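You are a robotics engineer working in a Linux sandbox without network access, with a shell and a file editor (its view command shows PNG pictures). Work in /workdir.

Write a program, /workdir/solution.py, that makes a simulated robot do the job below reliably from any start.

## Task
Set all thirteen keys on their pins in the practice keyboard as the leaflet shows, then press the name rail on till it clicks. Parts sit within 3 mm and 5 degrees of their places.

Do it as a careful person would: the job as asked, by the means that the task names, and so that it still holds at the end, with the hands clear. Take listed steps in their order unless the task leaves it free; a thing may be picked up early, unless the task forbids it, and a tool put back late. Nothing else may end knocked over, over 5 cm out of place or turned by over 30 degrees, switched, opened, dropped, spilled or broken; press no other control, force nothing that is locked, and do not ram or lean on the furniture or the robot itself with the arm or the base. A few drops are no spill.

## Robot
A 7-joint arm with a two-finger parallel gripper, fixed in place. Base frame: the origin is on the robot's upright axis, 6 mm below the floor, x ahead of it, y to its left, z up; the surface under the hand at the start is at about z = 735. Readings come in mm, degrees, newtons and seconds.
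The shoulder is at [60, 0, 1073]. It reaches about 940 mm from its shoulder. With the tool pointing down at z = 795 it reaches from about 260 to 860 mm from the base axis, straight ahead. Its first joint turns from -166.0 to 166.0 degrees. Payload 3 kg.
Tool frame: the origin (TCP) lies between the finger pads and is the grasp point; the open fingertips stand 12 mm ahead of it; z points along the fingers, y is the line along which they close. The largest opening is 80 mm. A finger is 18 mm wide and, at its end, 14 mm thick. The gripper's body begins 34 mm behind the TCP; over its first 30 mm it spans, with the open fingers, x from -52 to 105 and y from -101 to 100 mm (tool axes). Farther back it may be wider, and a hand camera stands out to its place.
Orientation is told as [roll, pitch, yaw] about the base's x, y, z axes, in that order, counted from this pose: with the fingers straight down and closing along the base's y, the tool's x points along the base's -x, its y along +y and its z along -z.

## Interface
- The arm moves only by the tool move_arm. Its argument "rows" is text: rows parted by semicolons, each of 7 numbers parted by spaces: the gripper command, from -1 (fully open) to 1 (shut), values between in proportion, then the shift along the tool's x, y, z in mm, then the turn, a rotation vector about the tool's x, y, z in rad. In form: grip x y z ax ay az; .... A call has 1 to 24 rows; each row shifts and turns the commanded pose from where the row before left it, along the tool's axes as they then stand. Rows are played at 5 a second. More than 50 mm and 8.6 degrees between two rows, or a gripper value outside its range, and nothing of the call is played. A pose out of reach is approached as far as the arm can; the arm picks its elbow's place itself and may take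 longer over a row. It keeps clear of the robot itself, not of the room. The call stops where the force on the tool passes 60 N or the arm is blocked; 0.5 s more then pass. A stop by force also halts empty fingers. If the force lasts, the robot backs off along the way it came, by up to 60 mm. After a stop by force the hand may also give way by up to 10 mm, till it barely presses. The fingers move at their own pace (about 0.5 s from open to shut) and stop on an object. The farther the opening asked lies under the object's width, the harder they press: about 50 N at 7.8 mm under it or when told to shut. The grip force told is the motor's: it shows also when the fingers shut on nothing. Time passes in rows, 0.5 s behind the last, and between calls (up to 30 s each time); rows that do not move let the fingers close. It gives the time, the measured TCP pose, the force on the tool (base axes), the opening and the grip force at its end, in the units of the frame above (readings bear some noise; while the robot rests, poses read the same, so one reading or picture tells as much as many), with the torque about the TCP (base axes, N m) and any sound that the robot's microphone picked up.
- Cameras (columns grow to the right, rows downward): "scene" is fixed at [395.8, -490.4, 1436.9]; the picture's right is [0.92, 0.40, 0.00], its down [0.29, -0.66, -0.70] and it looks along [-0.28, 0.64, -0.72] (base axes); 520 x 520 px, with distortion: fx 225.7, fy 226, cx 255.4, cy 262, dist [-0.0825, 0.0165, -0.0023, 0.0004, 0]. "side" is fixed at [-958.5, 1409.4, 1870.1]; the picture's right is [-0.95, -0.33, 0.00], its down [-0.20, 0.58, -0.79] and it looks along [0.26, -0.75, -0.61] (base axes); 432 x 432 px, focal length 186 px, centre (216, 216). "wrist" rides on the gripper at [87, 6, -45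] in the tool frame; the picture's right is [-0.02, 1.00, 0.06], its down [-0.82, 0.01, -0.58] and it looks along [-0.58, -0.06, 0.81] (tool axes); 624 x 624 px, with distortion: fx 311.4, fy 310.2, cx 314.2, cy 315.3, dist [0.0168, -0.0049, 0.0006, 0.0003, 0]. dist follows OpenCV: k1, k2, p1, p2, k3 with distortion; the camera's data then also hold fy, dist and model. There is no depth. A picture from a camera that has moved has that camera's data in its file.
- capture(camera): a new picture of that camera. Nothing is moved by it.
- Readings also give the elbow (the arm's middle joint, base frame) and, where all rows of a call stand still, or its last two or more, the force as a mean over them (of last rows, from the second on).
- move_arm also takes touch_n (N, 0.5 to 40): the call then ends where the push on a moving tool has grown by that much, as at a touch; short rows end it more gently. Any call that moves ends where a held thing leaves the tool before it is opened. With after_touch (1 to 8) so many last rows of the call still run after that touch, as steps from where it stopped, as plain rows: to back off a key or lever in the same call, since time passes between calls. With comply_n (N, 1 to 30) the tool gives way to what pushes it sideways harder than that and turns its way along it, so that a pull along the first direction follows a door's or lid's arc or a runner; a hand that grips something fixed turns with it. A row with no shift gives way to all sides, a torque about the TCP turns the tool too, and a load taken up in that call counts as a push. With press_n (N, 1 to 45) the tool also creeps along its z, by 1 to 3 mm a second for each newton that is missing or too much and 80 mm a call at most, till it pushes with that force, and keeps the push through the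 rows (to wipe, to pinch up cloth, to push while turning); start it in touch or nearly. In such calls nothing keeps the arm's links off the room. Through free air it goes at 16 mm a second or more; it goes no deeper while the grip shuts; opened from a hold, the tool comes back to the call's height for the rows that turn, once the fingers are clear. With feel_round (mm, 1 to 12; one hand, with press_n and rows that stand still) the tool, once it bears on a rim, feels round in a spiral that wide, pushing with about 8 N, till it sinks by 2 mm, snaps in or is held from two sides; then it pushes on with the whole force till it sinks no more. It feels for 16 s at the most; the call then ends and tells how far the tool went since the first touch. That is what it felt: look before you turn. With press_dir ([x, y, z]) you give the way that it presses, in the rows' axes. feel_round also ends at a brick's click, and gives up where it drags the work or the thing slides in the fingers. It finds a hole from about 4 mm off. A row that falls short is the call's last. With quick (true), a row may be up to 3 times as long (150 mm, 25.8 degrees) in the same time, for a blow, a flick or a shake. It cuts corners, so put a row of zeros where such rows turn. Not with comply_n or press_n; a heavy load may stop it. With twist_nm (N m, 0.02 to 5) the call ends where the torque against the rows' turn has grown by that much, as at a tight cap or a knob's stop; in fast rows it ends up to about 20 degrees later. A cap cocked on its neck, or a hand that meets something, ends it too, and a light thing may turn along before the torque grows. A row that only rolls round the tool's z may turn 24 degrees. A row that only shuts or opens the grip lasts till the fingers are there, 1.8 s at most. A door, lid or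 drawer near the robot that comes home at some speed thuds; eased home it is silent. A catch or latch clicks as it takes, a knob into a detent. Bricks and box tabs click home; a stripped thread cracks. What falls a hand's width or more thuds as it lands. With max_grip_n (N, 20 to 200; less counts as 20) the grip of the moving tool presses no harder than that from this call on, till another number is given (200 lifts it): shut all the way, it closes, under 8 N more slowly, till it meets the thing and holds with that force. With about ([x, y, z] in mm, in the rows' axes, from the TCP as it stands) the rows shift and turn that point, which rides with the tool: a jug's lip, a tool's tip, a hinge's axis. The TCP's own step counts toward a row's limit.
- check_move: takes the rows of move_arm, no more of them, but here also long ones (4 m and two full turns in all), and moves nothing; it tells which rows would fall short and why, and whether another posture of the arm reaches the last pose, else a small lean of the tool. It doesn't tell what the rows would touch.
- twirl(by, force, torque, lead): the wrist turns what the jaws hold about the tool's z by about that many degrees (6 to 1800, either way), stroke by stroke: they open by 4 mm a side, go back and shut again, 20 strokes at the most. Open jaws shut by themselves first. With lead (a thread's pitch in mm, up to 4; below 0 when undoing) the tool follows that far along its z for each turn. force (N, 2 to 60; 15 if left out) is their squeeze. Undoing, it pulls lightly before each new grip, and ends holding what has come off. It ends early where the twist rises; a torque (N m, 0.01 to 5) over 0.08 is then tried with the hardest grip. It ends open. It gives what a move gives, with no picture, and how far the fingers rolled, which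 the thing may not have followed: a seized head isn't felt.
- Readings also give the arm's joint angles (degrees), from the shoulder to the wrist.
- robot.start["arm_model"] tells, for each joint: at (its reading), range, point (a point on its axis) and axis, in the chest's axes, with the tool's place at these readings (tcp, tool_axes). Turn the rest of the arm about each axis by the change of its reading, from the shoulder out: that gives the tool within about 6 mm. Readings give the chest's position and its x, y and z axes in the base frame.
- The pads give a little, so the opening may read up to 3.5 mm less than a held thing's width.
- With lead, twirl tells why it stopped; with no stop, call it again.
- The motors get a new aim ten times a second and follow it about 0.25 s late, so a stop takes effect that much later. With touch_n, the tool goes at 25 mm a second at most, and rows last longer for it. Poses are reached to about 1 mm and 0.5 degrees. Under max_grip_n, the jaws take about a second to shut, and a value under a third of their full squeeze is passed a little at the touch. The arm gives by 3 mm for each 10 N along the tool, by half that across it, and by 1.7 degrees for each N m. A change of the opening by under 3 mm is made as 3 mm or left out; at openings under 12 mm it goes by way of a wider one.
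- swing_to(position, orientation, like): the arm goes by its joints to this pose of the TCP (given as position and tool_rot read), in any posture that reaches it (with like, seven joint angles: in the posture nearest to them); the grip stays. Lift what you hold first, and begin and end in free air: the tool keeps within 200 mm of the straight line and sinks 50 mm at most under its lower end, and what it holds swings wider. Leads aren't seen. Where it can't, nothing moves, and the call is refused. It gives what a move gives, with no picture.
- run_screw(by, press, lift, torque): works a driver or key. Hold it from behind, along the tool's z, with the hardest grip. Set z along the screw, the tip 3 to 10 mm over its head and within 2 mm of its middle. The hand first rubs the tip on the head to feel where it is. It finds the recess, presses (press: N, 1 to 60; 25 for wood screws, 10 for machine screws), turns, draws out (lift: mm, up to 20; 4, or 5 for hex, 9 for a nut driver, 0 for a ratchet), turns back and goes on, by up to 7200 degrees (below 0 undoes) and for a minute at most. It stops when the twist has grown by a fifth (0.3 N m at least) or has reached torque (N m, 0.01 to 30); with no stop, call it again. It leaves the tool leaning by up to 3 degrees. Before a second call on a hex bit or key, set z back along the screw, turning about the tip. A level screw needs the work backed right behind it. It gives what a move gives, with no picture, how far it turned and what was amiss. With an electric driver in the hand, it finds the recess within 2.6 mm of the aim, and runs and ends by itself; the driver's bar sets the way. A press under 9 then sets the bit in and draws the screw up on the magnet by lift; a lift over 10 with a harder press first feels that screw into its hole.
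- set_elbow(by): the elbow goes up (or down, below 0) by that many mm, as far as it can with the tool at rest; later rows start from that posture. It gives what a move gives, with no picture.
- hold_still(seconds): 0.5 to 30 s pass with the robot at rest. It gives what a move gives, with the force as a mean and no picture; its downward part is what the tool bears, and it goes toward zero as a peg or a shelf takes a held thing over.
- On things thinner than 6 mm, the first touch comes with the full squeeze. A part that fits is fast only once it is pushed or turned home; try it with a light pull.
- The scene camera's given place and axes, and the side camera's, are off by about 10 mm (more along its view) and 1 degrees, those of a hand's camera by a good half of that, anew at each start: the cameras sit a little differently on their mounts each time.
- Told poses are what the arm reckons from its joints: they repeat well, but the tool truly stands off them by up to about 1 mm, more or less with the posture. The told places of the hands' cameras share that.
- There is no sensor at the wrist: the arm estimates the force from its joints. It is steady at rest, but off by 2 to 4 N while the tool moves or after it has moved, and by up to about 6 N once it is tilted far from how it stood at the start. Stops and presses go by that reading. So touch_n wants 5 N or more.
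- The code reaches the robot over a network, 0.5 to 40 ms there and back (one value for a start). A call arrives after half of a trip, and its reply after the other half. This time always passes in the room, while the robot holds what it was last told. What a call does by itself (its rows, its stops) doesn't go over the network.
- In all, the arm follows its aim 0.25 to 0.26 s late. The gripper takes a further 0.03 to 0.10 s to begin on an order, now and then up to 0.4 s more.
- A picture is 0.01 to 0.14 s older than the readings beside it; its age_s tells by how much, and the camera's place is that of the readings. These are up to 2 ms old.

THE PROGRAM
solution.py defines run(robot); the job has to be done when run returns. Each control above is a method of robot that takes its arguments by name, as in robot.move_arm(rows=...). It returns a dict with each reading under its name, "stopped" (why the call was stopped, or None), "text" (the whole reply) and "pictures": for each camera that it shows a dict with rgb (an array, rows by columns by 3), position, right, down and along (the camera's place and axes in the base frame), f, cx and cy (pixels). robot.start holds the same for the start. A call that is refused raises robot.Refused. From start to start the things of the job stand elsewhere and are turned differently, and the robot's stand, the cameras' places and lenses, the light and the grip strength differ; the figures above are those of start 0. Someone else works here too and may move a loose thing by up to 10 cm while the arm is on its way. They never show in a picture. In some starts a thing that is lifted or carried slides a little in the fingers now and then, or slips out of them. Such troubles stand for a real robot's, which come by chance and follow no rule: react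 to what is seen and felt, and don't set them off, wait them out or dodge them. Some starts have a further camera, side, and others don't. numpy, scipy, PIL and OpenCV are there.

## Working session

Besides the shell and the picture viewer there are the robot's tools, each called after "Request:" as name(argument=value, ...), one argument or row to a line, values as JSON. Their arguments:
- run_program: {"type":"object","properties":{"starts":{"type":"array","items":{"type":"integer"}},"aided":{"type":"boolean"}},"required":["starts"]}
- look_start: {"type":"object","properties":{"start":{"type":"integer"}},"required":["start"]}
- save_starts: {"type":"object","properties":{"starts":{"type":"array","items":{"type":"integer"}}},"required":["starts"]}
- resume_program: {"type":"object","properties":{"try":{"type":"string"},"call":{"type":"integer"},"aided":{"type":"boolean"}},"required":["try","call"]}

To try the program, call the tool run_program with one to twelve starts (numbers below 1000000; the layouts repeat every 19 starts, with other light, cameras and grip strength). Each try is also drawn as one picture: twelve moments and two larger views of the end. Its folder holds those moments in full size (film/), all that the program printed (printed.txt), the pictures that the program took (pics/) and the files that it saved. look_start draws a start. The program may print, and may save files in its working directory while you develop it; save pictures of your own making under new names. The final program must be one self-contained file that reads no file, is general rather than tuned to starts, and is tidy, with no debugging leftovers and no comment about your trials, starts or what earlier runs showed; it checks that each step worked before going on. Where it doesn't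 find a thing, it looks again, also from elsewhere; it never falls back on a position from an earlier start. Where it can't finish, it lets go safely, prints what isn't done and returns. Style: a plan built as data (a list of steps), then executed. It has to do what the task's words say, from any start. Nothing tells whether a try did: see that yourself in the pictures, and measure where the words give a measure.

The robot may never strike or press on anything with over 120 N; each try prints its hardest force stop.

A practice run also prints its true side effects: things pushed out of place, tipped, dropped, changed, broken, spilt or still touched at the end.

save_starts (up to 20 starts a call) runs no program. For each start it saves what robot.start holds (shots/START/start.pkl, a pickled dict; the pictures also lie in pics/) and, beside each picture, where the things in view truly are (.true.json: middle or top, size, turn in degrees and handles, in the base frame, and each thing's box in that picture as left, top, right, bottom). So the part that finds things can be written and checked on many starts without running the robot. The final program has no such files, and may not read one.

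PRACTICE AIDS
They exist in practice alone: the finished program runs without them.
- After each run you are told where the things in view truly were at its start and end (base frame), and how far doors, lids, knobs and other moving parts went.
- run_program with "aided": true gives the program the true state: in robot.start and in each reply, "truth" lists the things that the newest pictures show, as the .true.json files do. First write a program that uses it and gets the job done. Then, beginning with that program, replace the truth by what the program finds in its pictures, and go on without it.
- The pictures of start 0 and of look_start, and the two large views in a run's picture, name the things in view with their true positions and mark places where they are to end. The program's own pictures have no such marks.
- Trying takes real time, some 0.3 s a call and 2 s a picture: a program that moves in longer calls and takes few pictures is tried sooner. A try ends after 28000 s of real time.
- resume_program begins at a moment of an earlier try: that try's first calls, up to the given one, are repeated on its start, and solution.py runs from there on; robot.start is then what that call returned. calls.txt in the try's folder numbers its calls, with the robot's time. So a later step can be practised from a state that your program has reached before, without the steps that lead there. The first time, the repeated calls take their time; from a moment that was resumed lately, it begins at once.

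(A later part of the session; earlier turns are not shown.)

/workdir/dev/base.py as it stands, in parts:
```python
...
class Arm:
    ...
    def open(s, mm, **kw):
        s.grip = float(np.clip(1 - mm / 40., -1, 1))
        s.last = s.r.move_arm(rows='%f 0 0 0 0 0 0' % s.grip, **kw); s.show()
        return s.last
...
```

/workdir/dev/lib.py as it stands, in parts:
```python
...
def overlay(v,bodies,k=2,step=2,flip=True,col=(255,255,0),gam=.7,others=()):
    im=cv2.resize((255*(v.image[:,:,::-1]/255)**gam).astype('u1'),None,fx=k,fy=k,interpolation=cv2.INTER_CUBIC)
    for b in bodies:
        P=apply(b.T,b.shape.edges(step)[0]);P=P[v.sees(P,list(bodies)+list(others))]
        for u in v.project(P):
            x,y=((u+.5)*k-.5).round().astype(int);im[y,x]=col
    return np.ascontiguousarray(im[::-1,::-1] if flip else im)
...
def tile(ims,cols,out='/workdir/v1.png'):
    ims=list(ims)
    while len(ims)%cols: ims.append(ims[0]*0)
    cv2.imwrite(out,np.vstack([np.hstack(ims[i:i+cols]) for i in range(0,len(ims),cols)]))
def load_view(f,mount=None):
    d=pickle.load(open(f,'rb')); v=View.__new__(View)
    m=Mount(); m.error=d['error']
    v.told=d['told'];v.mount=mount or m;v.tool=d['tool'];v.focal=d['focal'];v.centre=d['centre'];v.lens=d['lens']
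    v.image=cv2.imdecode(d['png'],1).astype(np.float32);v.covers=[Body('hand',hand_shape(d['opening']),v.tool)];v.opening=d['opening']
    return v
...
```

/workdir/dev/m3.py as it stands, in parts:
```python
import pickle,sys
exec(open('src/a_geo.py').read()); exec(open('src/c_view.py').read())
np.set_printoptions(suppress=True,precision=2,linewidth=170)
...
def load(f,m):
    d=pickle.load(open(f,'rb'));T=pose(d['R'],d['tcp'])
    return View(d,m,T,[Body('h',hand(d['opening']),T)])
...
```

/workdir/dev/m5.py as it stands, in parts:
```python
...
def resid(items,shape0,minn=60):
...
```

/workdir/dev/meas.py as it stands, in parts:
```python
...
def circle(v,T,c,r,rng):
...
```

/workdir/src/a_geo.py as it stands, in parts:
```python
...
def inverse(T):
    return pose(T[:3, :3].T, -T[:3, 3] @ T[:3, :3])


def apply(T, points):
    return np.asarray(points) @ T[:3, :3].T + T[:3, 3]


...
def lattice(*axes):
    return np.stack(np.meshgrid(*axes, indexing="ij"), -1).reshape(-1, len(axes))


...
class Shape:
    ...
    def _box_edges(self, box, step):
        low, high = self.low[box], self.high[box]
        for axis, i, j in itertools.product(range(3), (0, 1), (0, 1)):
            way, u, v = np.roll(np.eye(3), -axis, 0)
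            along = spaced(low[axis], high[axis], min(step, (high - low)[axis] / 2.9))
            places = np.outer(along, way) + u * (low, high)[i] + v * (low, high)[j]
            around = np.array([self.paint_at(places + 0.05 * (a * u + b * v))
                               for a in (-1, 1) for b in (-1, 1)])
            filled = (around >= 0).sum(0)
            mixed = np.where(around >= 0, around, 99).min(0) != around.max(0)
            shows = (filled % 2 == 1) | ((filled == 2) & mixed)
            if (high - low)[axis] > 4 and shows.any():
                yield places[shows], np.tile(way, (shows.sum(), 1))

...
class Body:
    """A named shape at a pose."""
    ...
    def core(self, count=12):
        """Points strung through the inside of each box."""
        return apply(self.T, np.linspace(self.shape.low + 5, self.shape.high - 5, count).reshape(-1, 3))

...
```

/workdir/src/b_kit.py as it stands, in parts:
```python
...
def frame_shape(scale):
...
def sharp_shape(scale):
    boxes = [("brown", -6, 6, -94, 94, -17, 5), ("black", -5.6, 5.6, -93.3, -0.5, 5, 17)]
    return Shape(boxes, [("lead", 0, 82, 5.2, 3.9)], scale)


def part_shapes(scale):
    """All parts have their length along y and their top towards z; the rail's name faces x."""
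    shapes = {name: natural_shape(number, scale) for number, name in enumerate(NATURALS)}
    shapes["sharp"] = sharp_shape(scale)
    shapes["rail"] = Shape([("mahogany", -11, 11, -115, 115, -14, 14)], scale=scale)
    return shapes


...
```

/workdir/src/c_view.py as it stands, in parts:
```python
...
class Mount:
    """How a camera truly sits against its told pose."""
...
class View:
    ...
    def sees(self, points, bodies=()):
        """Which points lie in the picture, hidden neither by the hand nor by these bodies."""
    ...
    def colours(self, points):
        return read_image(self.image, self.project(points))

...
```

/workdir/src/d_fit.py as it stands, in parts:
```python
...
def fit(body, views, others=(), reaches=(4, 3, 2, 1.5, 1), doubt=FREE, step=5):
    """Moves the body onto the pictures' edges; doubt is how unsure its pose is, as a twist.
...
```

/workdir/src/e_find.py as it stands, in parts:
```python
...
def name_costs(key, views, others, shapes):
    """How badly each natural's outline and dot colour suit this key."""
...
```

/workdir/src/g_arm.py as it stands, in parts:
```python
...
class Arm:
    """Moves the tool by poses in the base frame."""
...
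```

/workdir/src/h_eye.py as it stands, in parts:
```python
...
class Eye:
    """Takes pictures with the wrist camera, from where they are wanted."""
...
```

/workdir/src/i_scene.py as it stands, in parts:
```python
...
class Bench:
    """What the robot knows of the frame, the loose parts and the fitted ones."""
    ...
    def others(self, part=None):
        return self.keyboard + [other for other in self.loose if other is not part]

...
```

```bash
cd /workdir && grep -v '^$' runs/011_start1/printed.txt | grep -E '^(ADV|PICK|insert|inspect|prep|CRASH|END|Stopp|[A-G]( sharp)?:|high C:)' | cut -c1-200; grep -A60 'ADVANCE D sharp' runs/011_start1/printed.txt | head -60| cut -c1-170
```

```text
ADVANCE C call 40 view 20
PICK C grip [-4.3, -40.0, 16.7, -127.3, 127.3, 0.0] w 12.4 d 5.5 cost 0.0 op 21.4 polar [ 36. 458. 760.   5.   0.  -0.] goal [-76.6, 3.7, 48.4, 0.0, 0.0, 0.0]
insert C [ 0.18  0.14 10.84  0.02  0.11 -0.  ] 10.470031161692457
inspect C [ 0.03  0.34  0.72 -0.13  0.25  0.15] 0.7684710566002311
ADVANCE D call 58 view 26
PICK D grip [0.0, -40.0, 16.7, -127.3, 127.3, 0.0] w 12.4 d 5.5 cost 0.0 op 21.4 polar [ 90. 693. 760. -49.  -0.  -0.] goal [-54.6, 3.4, 45.3, 0.0, 0.0, 0.0]
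insert D [ 0.11  0.05  6.66  0.24 -0.16 -0.16] 6.445352182903742
inspect D [ 0.17  0.3   0.52 -0.1  -0.03 -0.1 ] 0.7477027628399401
ADVANCE E call 76 view 32
PICK E grip [4.3, -40.0, 16.7, -127.3, 127.3, 0.0] w 12.4 d 5.5 cost 0.0 op 21.4 polar [ 80. 568. 760. -24.  -0.  -0.] goal [-32.3, 3.4, 45.3, 0.0, 0.0, -0.0]
insert E [ 0.32  0.06  7.41 -0.05 -0.23 -0.17] 7.113789601000494
inspect E [ 0.3   0.37  0.66 -0.11  0.57 -0.09] 0.7015751665931949
ADVANCE F call 94 view 38
preparing (15.5s)
PICK sharp grip [0.0, -20.0, 13.8, -127.3, 127.3, 0.0] w 11.2 d 14.0 cost 1.0 op 20.2 polar [ 42. 490. 762. 185.  -0.   0.] goal [240.0, 20.0, 15.8, 0.0, 0.0, 0.0]
ADVANCE F call 115 view 44
F: the arm stopped: out of reach
ADVANCE F call 128 view 49
PICK F grip [0.0, -100.0, 16.7, 127.3, 127.3, -0.0] w 20.9 d 5.5 cost 5.0 op 25.9 polar [ 45. 596. 760. -14.  -0.  -0.] goal [-10.7, 3.4, 45.6, 0.0, 0.0, -0.0]
insert F [-0.01  0.56  8.04  0.26 -0.01 -0.1 ] 7.412844226419617
inspect F [ 0.04  0.64 -0.01  0.04  0.5  -0.09] 0.726853301917165
ADVANCE G call 148 view 55
PICK G grip [-1.6, -40.0, 16.7, -127.3, 127.3, 0.0] w 11.4 d 5.5 cost 0.0 op 20.4 polar [ 19. 491. 759.  22.   0.  -0.] goal [11.2, 3.5, 45.8, 0.0, 0.0, -0.0]
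insert G [ 0.28  0.37  6.94 -0.26 -0.05 -0.04] 6.667182295988384
inspect G [-0.19  0.43  0.78 -0.24  2.42 -0.08] 0.7223693473373021
ADVANCE A call 166 view 61
PICK A grip [1.6, -40.0, 16.7, -127.3, 127.3, 0.0] w 11.4 d 5.5 cost 0.0 op 20.4 polar [ 29. 466. 759.  12.   0.  -0.] goal [33.0, 3.7, 45.8, 0.0, 0.0, -0.1]
insert A [0.1  0.22 6.84 0.04 0.16 0.11] 6.867875966050697
inspect A [-0.01  0.35  0.91 -0.18  1.39  0.13] 0.7968037390844704
ADVANCE B call 184 view 67
PICK B grip [4.8, -40.0, 16.7, -127.3, 127.3, 0.0] w 11.4 d 5.5 cost 0.0 op 20.4 polar [ 94. 760. 760. -53.  -0.  -0.] goal [54.7, 3.4, 45.6, 0.0, 0.0, -0.0]
B: the arm stopped: out of reach
B: the arm stopped: out of reach
ADVANCE B call 202 view 72
PICK B grip [4.8, -40.0, 16.7, -127.3, 127.3, 0.0] w 11.4 d 5.5 cost 0.0 op 20.4 polar [ 94. 760. 759. -53.  -0.  -0.] goal [54.7, 3.4, 45.6, 0.0, 0.0, -0.0]
insert B [-0.36  0.42 13.74  0.2   0.07  0.17] 7.51049349876415
insert B [-0.22 -0.33  7.34 -0.04 -0.02  0.1 ] 7.468327792297515
inspect B [-0.05 -0.22  0.74 -0.23 -0.41  0.07] 0.7974021461918799
ADVANCE high C call 225 view 80
PICK high C grip [0.0, -40.0, 16.7, -127.3, 127.3, 0.0] w 20.9 d 5.5 cost 0.0 op 29.9 polar [ 87. 657. 759. -46.  -0.  -0.] goal [76.8, 3.4, 48.8, 0.0, 0.0, -0.0]
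insert high C [ 0.66  0.22 10.31  0.05 -0.06 -0.14] 9.987832954182151
inspect high C [-0.18  1.19 -0.66  0.47 -0.01  0.02] 0.7372997491374951
ADVANCE C sharp call 243 view 86
PICK sharp grip [0.0, -40.0, 22.3, -127.3, 127.3, 0.0] w 10.4 d 5.5 cost 0.0 op 19.4 polar [ 92. 729. 770. -51.  -0.  -0.] goal [-67.2, 27.7, 51.2, 0.0, 0.0, -0.1]
insert C sharp [-0.57 -0.54  9.04 -0.32  0.49  0.24] 8.10492783712835
inspect C sharp [-0.62  0.91 -0.1   3.61  2.11 -0.15] 0.5712397638567518
ADVANCE C sharp call 261 view 92
PICK sharp grip [0.0, -40.0, 22.3, -127.3, 127.3, 0.0] w 10.4 d 5.5 cost 0.0 op 19.4 polar [ 24. 477. 770.  17.   0.  -0.] goal [-67.7, 27.6, 51.3, 0.0, 0.0, 0.1]
insert C sharp [-0.11 -2.16 33.75  5.64 -0.57 -0.35] 8.832629629810654
insert C sharp [ 0.12  1.13 31.67  3.14 -0.22 -0.01] 7.013779359876665
insert C sharp [ 1.24 -7.38 41.14 11.98 -0.81 -0.13] 9.732833661079523
insert C sharp [-1.33  3.46 34.83  5.99  0.82 -0.04] 9.697695602085448
insert C sharp [-0.11 -2.28 22.33 -7.   -0.26  0.59] 6.335951882352722
insert C sharp [ 0.   -3.82 32.34  1.23 -0.25  0.4 ] 10.606531410098318
C sharp: C sharp does not go onto its pins
ADVANCE C sharp call 318 view 114
PICK sharp grip [0.0, -40.0, 22.3, -127.3, 127.3, 0.0] w 10.4 d 5.5 cost 0.0 op 19.4 polar [ 84. 625. 770. -40.  -0.  -0.] goal [-67.2, 27.7, 50.7, 0.0, 0.0, -0.0]
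insert C sharp [ 0.55 -0.01 30.84  1.47  0.29 -0.31] 4.832664882685183
insert C sharp [ -0.22  -5.09  21.38 -10.08  -0.55   0.68] 8.382473031340659
insert C sharp [  1.28  -3.07  15.42 -16.25  -0.46   0.01] 5.286242878049547
insert C sharp [-0.85 11.14 20.74 -4.08 -0.26  0.27] -1.6922657370471175
insert C sharp [ -0.49  -1.93  11.96 -10.01   0.6    1.24] 1.5446162575175446
C sharp: the arm stopped: out of reach
C sharp: the arm stopped: out of reach
C sharp: the arm stopped: out of reach
Stopped: C sharp could not be seated. Not done: seat C sharp; seat D sharp; seat F sharp; seat G sharp; seat A sharp; seat rail; press_rail
END real 885
```

```bash
cd /workdir && grep -B5 'out of reach$' runs/011_start1/printed.txt | cut -c1-250 | head -24; grep -A48 'ADVANCE C sharp call 243' runs/011_start1/printed.txt | grep -v '      \.'| cut -c1-170 | head -30;  python3 - <<'EOF'
exec(open('/workdir/dev/lib.py').read())
tile([overlay(load_view('/workdir/runs/011_start1/v%03d.pkl'%n),[],k=1,gam=.8) for n in (87,88,89,90,91,85)],3)
EOF
```

```text
      . t185.4 n8 {'touch_n': 6} [458.8, 286.2, 764.5] err [-0.2, 0.0, -1.0, 0.1, 0.1, -0.1] F [0.8, -0.4, 0.1] op 10.2 49.7 J [152, -51, -123, 130, -71, 43, 42]  
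      . t186.3 n0  [458.8, 286.2, 764.5] err [-0.2, 0.0, -1.0, 0.1, 0.1, -0.1] F [0.8, -0.4, 0.3] op 19.2 0.0 J [152, -51, -123, 130, -71, 43, 42]  
      . t187.5 n3  [458.6, 285.7, 809.5] err [0.3, 0.3, -1.0, 0.2, 0.1, -0.1] F [-0.1, 0.4, -0.8] op 19.2 0.1 J [146, -47, -116, 132, -65, 46, 39]  
ADVANCE F call 115 view 44
      . t192.0 n16  [264.4, 468.2, 947.5] err [95.8, -277.8, 61.2, -0.2, 0.3, 6.4] F [0.5, -1.2, -0.1] op 19.2 0.0 J [163, -52, -90, 128, -59, 67, 52]  {'out of reach, approached as far as the arm can': 'row 9 (row 9: joint 1 at its end (1 is at the 
F: the arm stopped: out of reach
--
track_frame True [-0.11  0.08  0.33  0.    0.   -0.02] share 0.78
inspect A [-0.01  0.35  0.91 -0.18  1.39  0.13] 0.7968037390844704
ADVANCE B call 184 view 67
PICK B grip [4.8, -40.0, 16.7, -127.3, 127.3, 0.0] w 11.4 d 5.5 cost 0.0 op 20.4 polar [ 94. 760. 760. -53.  -0.  -0.] goal [54.7, 3.4, 45.6, 0.0, 0.0, -0.0]
      . t298.0 n11  [263.2, 453.9, 878.9] err [5.4, -396.1, -23.7, -0.0, 0.2, -0.4] F [0.6, -0.5, -0.8] op 79.8 0.2 J [163, -81, -90, 131, -83, 83, 73]  {'out of reach, approached as far as the arm can': 'row 2 (row 2: joint 1 at its end (1 is at the
B: the arm stopped: out of reach
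      . t298.8 n0  [263.3, 453.8, 879.0] err [-0.0, -0.1, -0.1, 0.0, 0.0, 0.0] F [0.7, -0.5, -0.9] op 79.8 0.0 J [163, -81, -90, 131, -83, 83, 73]  
      . t300.3 n4  [263.6, 453.8, 939.3] err [-0.2, -0.3, -0.4, 0.0, 0.0, 0.1] F [1.0, 0.5, -0.5] op 79.8 0.0 J [163, -79, -83, 130, -77, 87, 72]  
      . t301.6 n33  [243.4, 464.5, 938.2] err [-391.7, 131.4, -90.6, 12.8, -6.3, -131.7] F [1.2, 0.5, -0.4] op 79.8 0.0 J [163, -48, -91, 132, -57, 61, 50]  {'out of reach, approached as far as the arm can': 'row 3 (row 3: joint 1 at its end (1 is at
B: the arm stopped: out of reach
--
measure_held [  1.14 -36.21 -41.14 -57.49  -3.11   0.84] sure 0.72 (1.6s)
track_frame True [-0.53 -1.02  0.04  0.    0.   -1.34] share 0.76
insert C sharp [ -0.49  -1.93  11.96 -10.01   0.6    1.24] 1.5446162575175446
      . t558.0 n4  [248.6, 508.3, 859.3] err [0.5, -1.1, -0.6, 0.0, 0.0, 0.0] F [-1.0, 1.7, -0.8] op 9.2 50.1 J [124, 37, -41, 145, 25, -29, 32]  
      . t558.7 n2  [247.8, 508.0, 852.9] err [-14.5, -0.9, -4.9, -0.8, 6.8, 0.5] F [0.3, 2.4, -1.3] op 9.2 49.6 J [126, 42, -43, 145, 25, -32, 37]  {'out of reach, approached as far as the arm can': "row 1 (row 1: the arm would meet the robot's body;
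C sharp: the arm stopped: out of reach
ADVANCE C sharp call 243 view 86
PICK sharp grip [0.0, -40.0, 22.3, -127.3, 127.3, 0.0] w 10.4 d 5.5 cost 0.0 op 19.4 polar [ 92. 729. 770. -51.  -0.  -0.] goal [-67.2, 27.7, 51.2, 0.0, 0.0, -0.1]
   [view 86]
track sharp True [-0.21 -0.06  0.08  0.11  0.25 -0.08] sure 0.51
   [view 87]
track sharp True [ 0.03 -0.34  0.15  0.15 -0.31 -0.04] sure 0.56
   [view 88]
measure_held [ 0.32  0.23 -0.18  0.26 -0.56  0.02] sure 0.60 (1.9s)
track_frame True [-0.17  0.2  -0.13  0.    0.    0.04] share 0.79
   [view 89]
measure_held [ 0.22 -0.6  -0.11 -1.2   0.25  0.2 ] sure 0.61 (1.8s)
track_frame True [-0.04 -0.23  0.04  0.    0.    0.06] share 0.80
   [view 90]
measure_held [ 0.13 -1.18  0.26 -1.37  0.8   0.24] sure 0.50 (1.9s)
track_frame True [ 0.09  0.18 -0.23  0.    0.   -0.06] share 0.86
insert C sharp [-0.57 -0.54  9.04 -0.32  0.49  0.24] 8.10492783712835
   [view 91]
track_frame True [-0.32 -0.13  0.4   0.    0.    0.07] share 0.80
inspect C sharp [-0.62  0.91 -0.1   3.61  2.11 -0.15] 0.5712397638567518
ADVANCE C sharp call 261 view 92
PICK sharp grip [0.0, -40.0, 22.3, -127.3, 127.3, 0.0] w 10.4 d 5.5 cost 0.0 op 19.4 polar [ 24. 477. 770.  17.   0.  -0.] goal [-67.7, 27.6, 51.3, 0.0, 0.0, 0.1]
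   [view 92]
track sharp True [-0.19 -0.04 -0.14  0.08  0.22 -0.27] sure 0.53
   [view 93]
track sharp True [-0.08 -0.5   0.07  0.05 -0.35  0.04] sure 0.55
   [view 94]
measure_held [ 0.37  0.33  0.02  0.2  -0.11 -0.  ] sure 0.60 (1.0s)
track_frame True [ 0.27 -0.02 -0.43  0.    0.   -0.09] share 0.80
   [view 95]
```

View /workdir/v1.png

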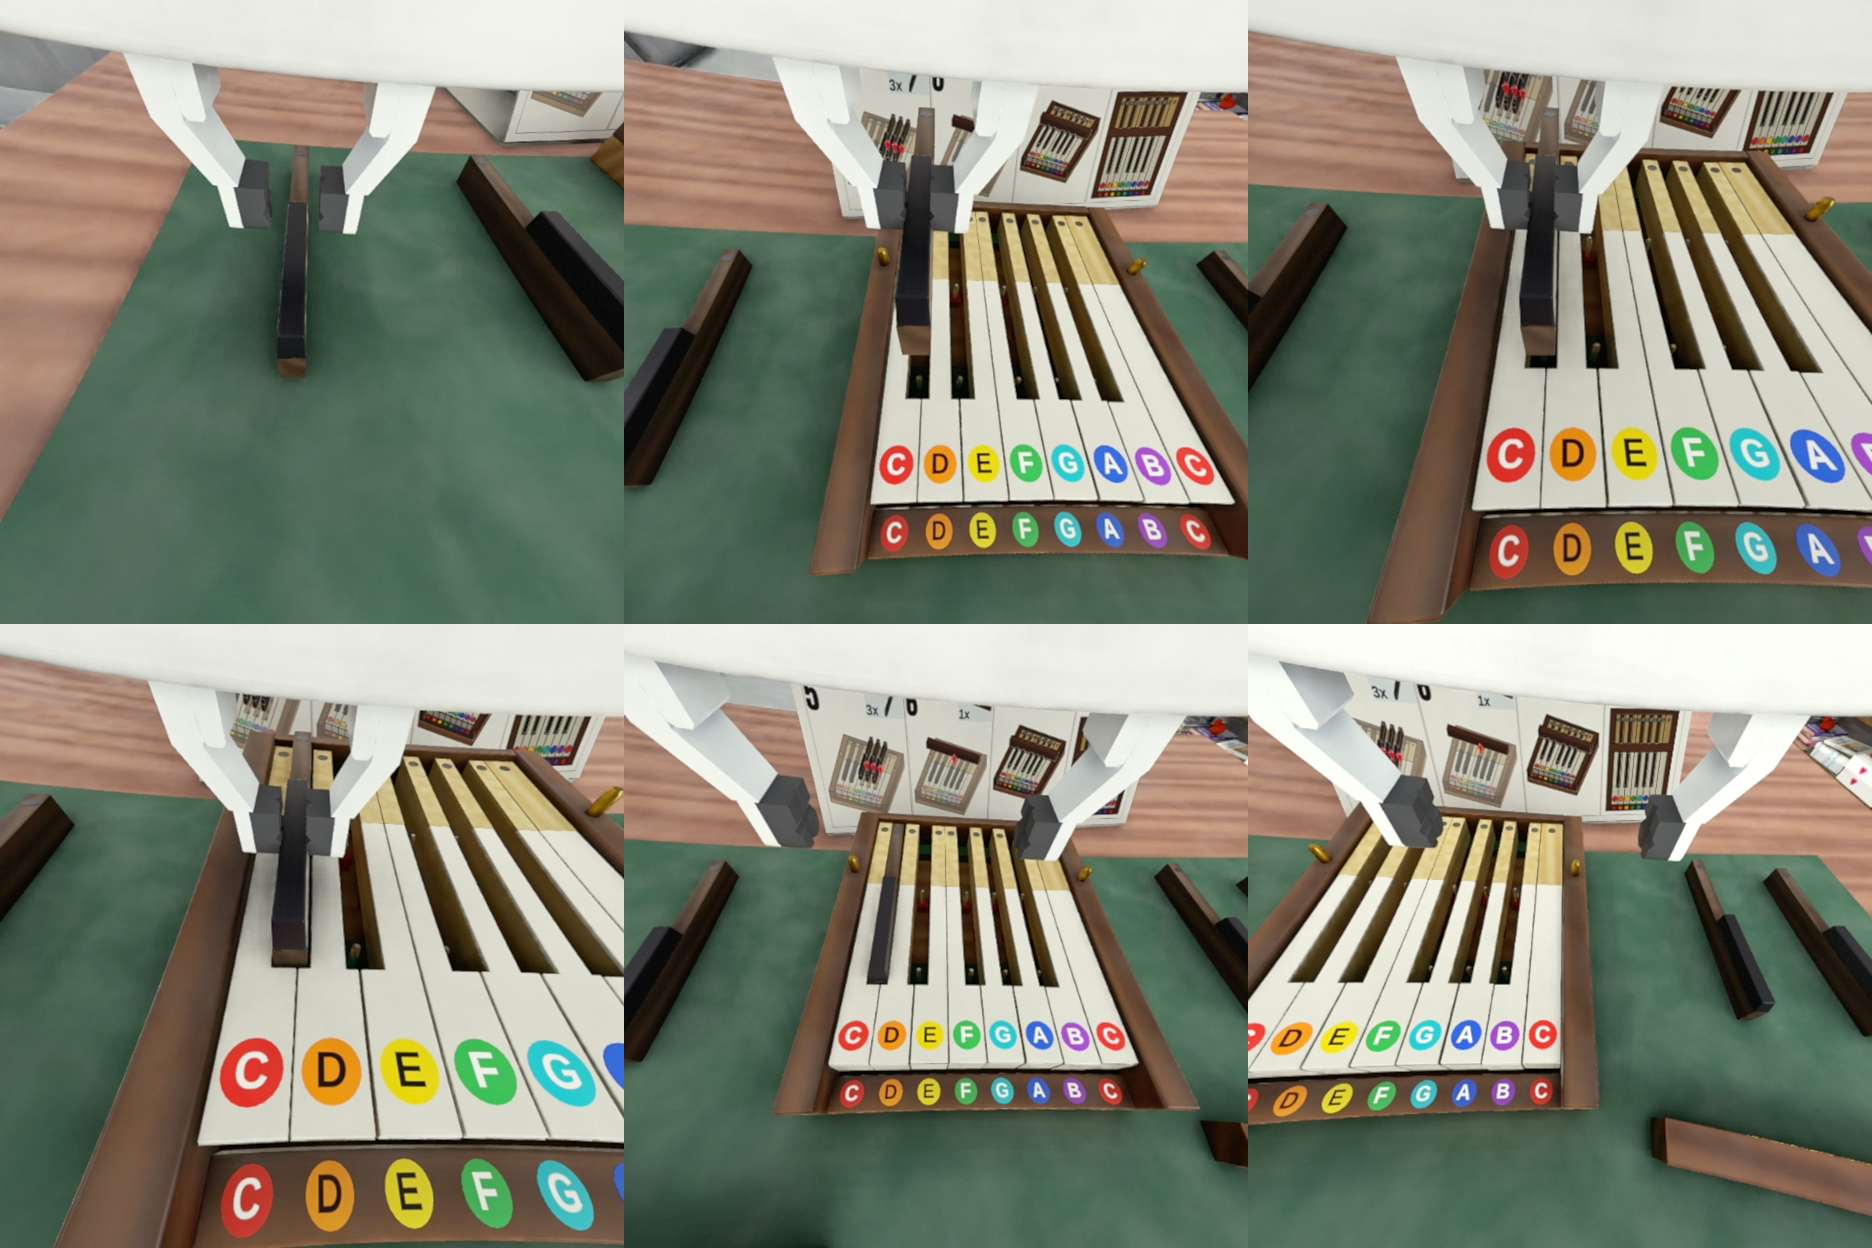

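```bash
cd /workdir && grep -E '^      \. |^ADV' runs/011_start1/printed.txt | sed -E 's/err.*J /J /; s/\{.*\} //' | awk '/ADV/{print;next} {n=$3; sub("n","",n); if (n+0>5) print}' | cut -c1-100 | head -75; python3 - <<'EOF'
exec(open('/workdir/dev/lib.py').read())
st=pickle.load(open('/workdir/shots/1/start.pkl','rb'));print(st['arm_model']['range'])
def crop(n,x,y,w,h,k):
    v=load_view('/workdir/runs/011_start1/v%03d.pkl'%n);im=overlay(v,[],k=1,gam=.45)
    return cv2.resize(im[y:y+h,x:x+w],None,fx=k,fy=k,interpolation=cv2.INTER_CUBIC)
tile([crop(87,245,180,100,210,4),crop(88,240,150,100,210,4),crop(87,524,180,100,210,4),crop(91,215,170,100,210,4)],4)
EOF
```

```text
      . t2.4 n7  [347.3, 346.6, 1074.5] J [51, -8, -1, 125, 0, 77, 0]  
      . t7.4 n7  [286.5, 367.2, 919.6] J [55, -4, 2, 149, 0, 35, -31]  
      . t9.9 n6  [332.2, 384.3, 929.5] J [55, 0, -1, 142, 0, 37, -79]  
      . t12.9 n8  [327.5, 430.0, 945.0] J [57, 1, 2, 139, -14, 33, -118]  
      . t18.2 n20  [307.2, 471.3, 923.2] J [63, 24, -5, 105, 11, 79, 13]  
      . t21.2 n8  [212.9, 475.5, 919.9] J [76, 5, -4, 136, 0, 38, 82]  
      . t24.0 n7  [197.6, 494.7, 948.3] J [72, 2, -1, 136, 32, 38, 6]  
      . t26.5 n6  [308.2, 357.7, 943.4] J [64, -1, -4, 139, -20, 56, 36]  
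      . t33.2 n6  [-36.6, 692.0, 979.1] J [96, 31, 1, 87, -1, 60, 23]  
      . t36.7 n12  [19.8, 798.0, 946.3] J [90, 53, -3, 57, 28, 65, 92]  
      . t43.4 n9  [440.3, 248.0, 946.3] J [67, -7, -39, 147, 32, 37, 76]  
      . t51.6 n18  [437.3, 141.9, 978.8] J [59, -22, -39, 151, -19, 46, 5]  
      . t53.9 n6  [252.4, 309.0, 978.7] J [79, -26, -23, 158, -13, 46, 8]  
ADVANCE C call 40 view 20
      . t78.2 n12  [229.6, 513.3, 862.9] J [95, 19, -23, 129, 13, 33, 22]  
      . t86.4 n9 [229.3, 512.8, 798.5] J [94, 28, -20, 129, 19, 23, 20]  
ADVANCE D call 58 view 26
      . t92.7 n7  [65.4, 693.1, 854.5] J [103, 41, -16, 92, 14, 47, 40]  
      . t102.1 n11  [246.3, 492.6, 863.4] J [95, 17, -25, 131, 14, 32, 19]  
      . t110.3 n9 [245.3, 492.1, 795.5] J [92, 27, -19, 133, 19, 18, 18]  
ADVANCE E call 76 view 32
      . t126.4 n6  [262.4, 471.7, 862.6] J [93, 16, -26, 134, 14, 31, 17]  
      . t134.7 n10 [262.4, 472.0, 794.9] J [89, 26, -20, 132, 23, 24, 11]  
ADVANCE F call 94 view 38
      . t145.2 n9  [71.9, 690.5, 1009.0] J [104, 29, -18, 87, 9, 64, 23]  
      . t149.2 n15  [459.5, 223.3, 1008.4] J [77, -15, -47, 140, -14, 51, 10]  
      . t163.8 n25  [425.8, 324.8, 856.0] J [151, -34, -113, 135, -50, 41, -150]  
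      . t168.8 n7 [426.8, 325.9, 762.0] J [154, -56, -119, 130, -78, 48, -135]  
      . t177.9 n28  [459.9, 287.4, 822.6] J [151, -37, -121, 134, -55, 38, 34]  
      . t185.4 n8 [458.8, 286.2, 764.5] J [152, -51, -123, 130, -71, 43, 42]  
ADVANCE F call 115 view 44
      . t192.0 n16  [264.4, 468.2, 947.5] J [163, -52, -90, 128, -59, 67, 52]  {'out of reach, appro
      . t197.8 n11  [490.8, 373.7, 948.2] J [151, -43, -102, 118, -50, 62, 103]  
      . t204.2 n10  [456.7, 230.1, 949.0] J [119, -63, -83, 137, -66, 74, 0]  
      . t206.9 n8  [505.3, 271.9, 948.5] J [131, -69, -86, 125, -71, 80, -59]  
ADVANCE F call 128 view 49
      . t212.0 n14  [481.7, 421.1, 854.8] J [161, -64, -106, 111, -70, 66, 53]  
      . t225.1 n27  [227.1, 420.7, 862.5] J [160, -75, -93, 139, -82, 76, -100]  
      . t233.1 n10 [227.2, 421.3, 795.1] J [163, -77, -103, 138, -91, 70, -98]  
      . t243.9 n24  [281.8, 444.2, 882.3] J [161, -64, -95, 131, -73, 69, 70]  
ADVANCE G call 148 view 55
      . t247.0 n9  [523.6, 160.4, 854.1] J [117, -67, -98, 132, -78, 68, 26]  
      . t257.1 n14  [286.0, 443.0, 863.4] J [162, -66, -97, 131, -76, 68, 70]  
      . t265.2 n9 [287.3, 443.3, 795.1] J [163, -78, -103, 129, -89, 71, 72]  
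ADVANCE A call 166 view 61
      . t273.6 n7  [467.1, 225.5, 855.0] J [122, -75, -94, 137, -84, 76, 38]  
      . t282.9 n10  [301.8, 424.0, 863.9] J [157, -75, -94, 133, -82, 76, 69]  
      . t290.9 n10 [302.5, 423.7, 794.5] J [160, -77, -103, 131, -89, 71, 71]  
ADVANCE B call 184 view 67
      . t298.0 n11  [263.2, 453.9, 878.9] J [163, -81, -90, 131, -83, 83, 73]  {'out of reach, appro
      . t301.6 n33  [243.4, 464.5, 938.2] J [163, -48, -91, 132, -57, 61, 50]  {'out of reach, appro
      . t311.8 n31  [13.1, 819.0, 931.4] J [102, 56, -16, 57, 19, 57, -199]  
      . t321.9 n25  [-6.4, 718.2, 948.8] J [122, 43, -37, 80, 27, 64, -8]  
      . t324.2 n6  [82.4, 772.0, 948.3] J [104, 53, -27, 59, 23, 72, -55]  
ADVANCE B call 202 view 72
      . t328.1 n12  [9.1, 758.8, 853.9] J [118, 61, -40, 66, 38, 64, 36]  
      . t338.5 n17  [318.5, 404.6, 861.4] J [121, 22, -60, 139, 36, 34, -7]  
      . t346.4 n9 [318.3, 404.5, 800.9] J [109, 30, -46, 136, 49, 29, -16] stopped in row 9: the for
      . t355.8 n9 [317.9, 404.1, 794.5] J [108, 31, -45, 136, 50, 29, -17]  
ADVANCE high C call 225 view 80
      . t364.9 n9  [97.1, 656.7, 853.6] J [125, 45, -44, 100, 39, 51, 22]  
      . t374.9 n14  [328.8, 391.3, 863.9] J [120, 21, -61, 140, 35, 33, -8]  
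      . t382.9 n8 [328.8, 390.6, 798.1] J [107, 30, -45, 138, 49, 28, -18]  
ADVANCE C sharp call 243 view 86
      . t391.8 n11  [36.7, 728.8, 866.0] J [121, 54, -41, 79, 37, 60, 32]  
      . t401.2 n12  [257.2, 518.4, 873.8] J [123, 31, -54, 124, 38, 43, 4]  
      . t409.2 n10 [256.4, 519.0, 806.7] J [116, 38, -45, 123, 46, 36, 0]  
ADVANCE C sharp call 261 view 92
      . t418.1 n10  [496.6, 194.8, 865.3] J [88, 21, -60, 140, 35, 33, -41]  
      . t428.2 n15  [256.2, 518.5, 874.8] J [122, 30, -53, 124, 37, 42, 4]  
      . t433.6 n9 [255.9, 518.9, 829.1] J [117, 35, -46, 123, 41, 38, 2] stopped in row 3: the force
      . t441.3 n11 [257.2, 518.9, 828.0] J [114, 35, -45, 121, 41, 43, 2] stopped in row 6: the forc
      . t448.4 n10 [260.3, 520.4, 830.0] J [110, 36, -43, 117, 39, 50, 2] stopped in row 3: the forc
      . t456.5 n12 [261.1, 523.9, 828.2] J [103, 40, -41, 108, 38, 64, 2] stopped in row 6: the forc
      . t463.9 n10 [258.6, 519.6, 827.6] J [106, 37, -42, 113, 38, 57, 2] stopped in row 5: the forc
[[-164.0, 164.0], [-99.0, 99.0], [-164.0, 164.0], [6.0, 174.0], [-164.0, 164.0], [-33.0, 179.0], [-209.0, 119.0]]
```

View /workdir/v1.png

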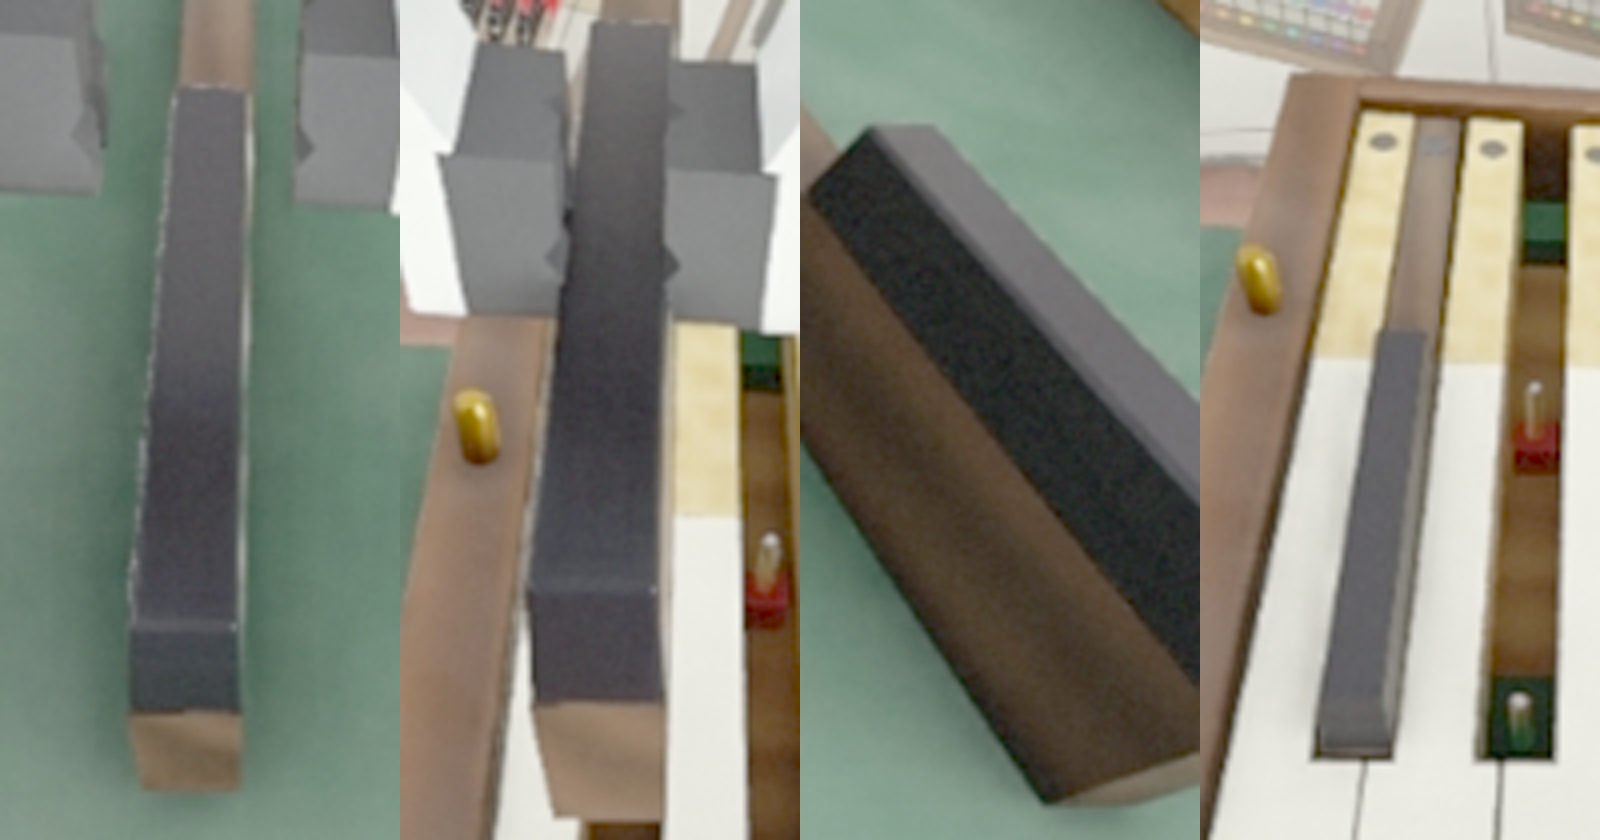

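```bash
cd /workdir && cat >> dev/lib.py <<'EOF'
class FakeRobot:
    class Refused(Exception): pass
def load_state(f):
    d=pickle.load(open(f,'rb'))
    arm=Arm.__new__(Arm);arm.model=d['model'];arm.chest=d['chest'];arm.shoulder=arm.chest+arm.model['point'][0];arm.aim=d['aim'];arm.asked=d['asked']
    eye=Eye.__new__(Eye);eye.arm=arm;eye.mount=Mount();eye.mount.error=d['error'];eye.told=d['told']
    b=Bench.__new__(Bench);b.eye=eye;b.scale=d['scale'];b.frame=Body('frame',frame_shape(b.scale),d['frame']);b.layout=d['layout'];b.level=d['level'];b.grey=d['grey'];b.shapes=part_shapes(b.scale)
    b.loose=[];b.name_costs={}
    for n,T,c in d['loose']:
        p=Body(n,b.shapes[n],T);b.loose.append(p);b.name_costs[p]=c
    b.fitted={k:Body(n,b.shapes[n],T) for k,(n,T) in d['fitted'].items()}
    return arm,b,d['place']
EOF
python3 - <<'EOF'
exec(open('/workdir/dev/lib.py').read())
R='/workdir/runs/011_start1/'
arm,B,_=load_state(R+'s0040.pkl')
V=[load_view(R+'v%03d.pkl'%n,B.eye.mount) for n in range(1,38)]
ims=[];s=B.scale
for p in B.loose:
  if p.name!='sharp': continue
  c=[]
  for v in V:
    e=apply(inverse(p.T),v.eye)-[0,-70,10]
    if v.sees(p.core(),B.others(p)).mean()>.95: c.append((abs(e[0])/np.linalg.norm(e)**2,v,np.sign(e[0])))
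  _,v,sg=max(c,key=lambda x:x[0])
  q=fit(p,[v],B.others(p),(2,1,.7),(2,2,.5,.2,.5,1))[0]
  P=lattice([sg*5.6],np.arange(-100,8,.125),np.arange(21,-2,-.125))
  im=(255*(v.colours(apply(q.T,P*s)).reshape(864,-1,3).transpose(1,0,2)[:,:,::-1]/255)**.45).astype('u1').copy()
  for y in (-94,-90,0):
    for z in (5,17): cv2.circle(im,(int((y+100)*8),int((21-z)*8)),2,(0,0,255),-1)
  ims.append(im)
tile(ims,1)
EOF
```

```text
(no output)
```

View /workdir/v1.png

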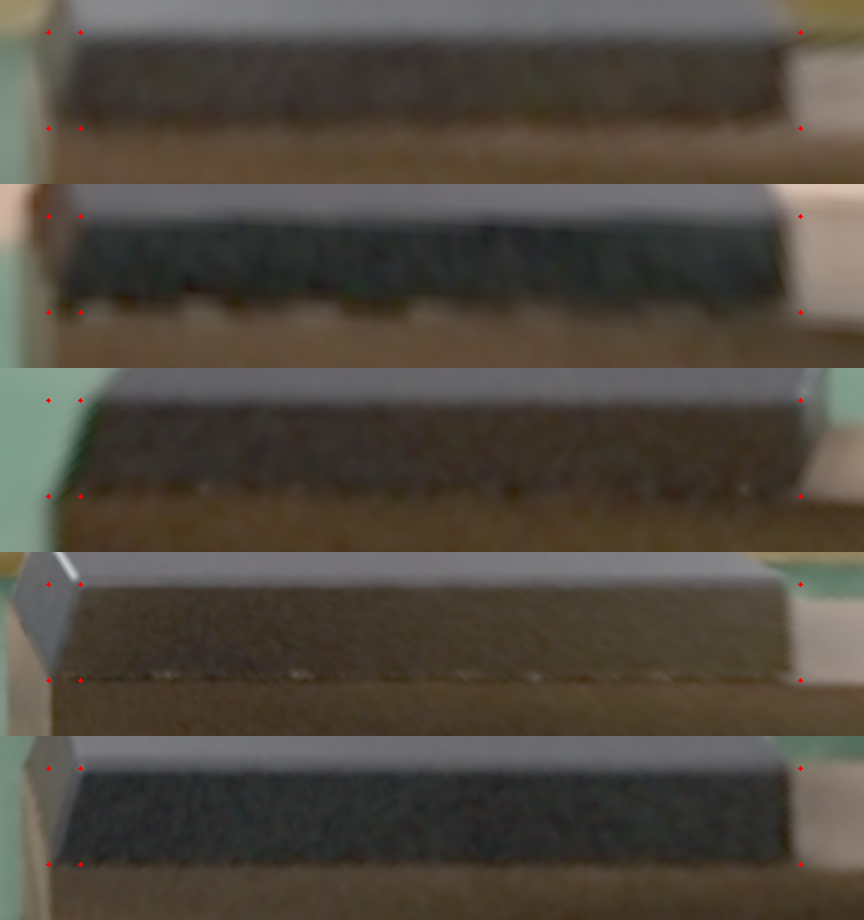

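```bash
cd /workdir && python3 - <<'EOF'
s=open('src/a_geo.py').read()
s=s.replace('''            if (high - low)[axis] > 4 and shows.any():''','''            if self.paints[box] == "cap":  # a cap flares towards its foot; the box is its top face
                shows &= places[:, 2] == high[2]
            if (high - low)[axis] > 4 and shows.any():''')
open('src/a_geo.py','w').write(s)
s=open('src/b_kit.py').read()
s=s.replace('("black", -5.6, 5.6, -93.3, -0.5, 5, 17)','("cap", -5.2, 5.2, -90, -0.7, 5, 17)')
open('src/b_kit.py','w').write(s)
EOF
cat > dev/m7.py <<'EOF'
__name__='x';exec(open('/workdir/dev/m5.py').read())
R='/workdir/runs/011_start1/';items=[]
for f,rng in (('s0040',range(1,38)),('s0243',range(86,94))):
  arm,B,_=load_state(R+f+'.pkl');s=B.scale
  V=[load_view(R+'v%03d.pkl'%n,B.eye.mount) for n in rng]
  for p in B.loose:
    if p.name!='sharp': continue
    for v in V:
      if v.sees(p.core(),B.others(p)).mean()>.9 and np.linalg.norm(v.eye-p.place)<300:
        q,sh=fit(p,[v],B.others(p),(2,1,.7),(2,2,.3,.1,.1,1))
        if sh>.6: items.append((q,v,B.others(p),s))
print(len(items));resid(items,sharp_shape(1),30)
EOF
python3 dev/m7.py
```

```text
24
0 [  0. -94. -17.] x 64 clear 0.79 d [-0.   0.  -0.1  0. ] mad 0.23
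1 [  0. -94.   5.] x 70 clear 0.91 d [0.  0.2 0.2 0. ] mad 0.35
3 [ 0. 94.  5.] x 72 clear 0.73 d [-0.  -0.   0.2  0. ] mad 0.21
4 [ -6.   0. -17.] y 551 clear 0.87 d [0. 0. 0. 0.] mad 0.10
5 [  6.   0. -17.] y 945 clear 0.86 d [-0.  -0.   0.1  0. ] mad 0.14
6 [-6.  0.  5.] y 984 clear 0.82 d [-0.1 -0.   0.1  0. ] mad 0.14
7 [6. 0. 5.] y 1206 clear 0.80 d [0. 0. 0. 0.] mad 0.22
8 [ -6. -94.  -6.] z 150 clear 0.80 d [-0.2 -0.  -0.   0. ] mad 0.29
9 [-6. 94. -6.] z 48 clear 0.79 d [-0.1 -0.1  0.   0. ] mad 0.27
10 [  6. -94.  -6.] z 162 clear 0.78 d [-0.1 -0.  -0.   0. ] mad 0.24
11 [ 6. 94. -6.] z 130 clear 0.75 d [ 0.1 -0.1  0.   0. ] mad 0.18
12 [ -0. -90.  17.] x 90 clear 0.83 d [-0.  -0.1 -0.3  0. ] mad 0.29
13 [-0.  -0.7 17. ] x 96 clear 0.74 d [-0.   0.3 -0.3  0. ] mad 0.33
14 [ -5.2 -45.4  17. ] y 709 clear 0.77 d [ 0.   0.  -0.2  0. ] mad 0.42
15 [  5.2 -45.4  17. ] y 707 clear 0.81 d [ 0.1  0.  -0.4  0. ] mad 0.42
16 [-0.  82.   5.2] y 331 clear 0.54 d [ 0.1 -0.1  0.2 -0. ] mad 0.30
```

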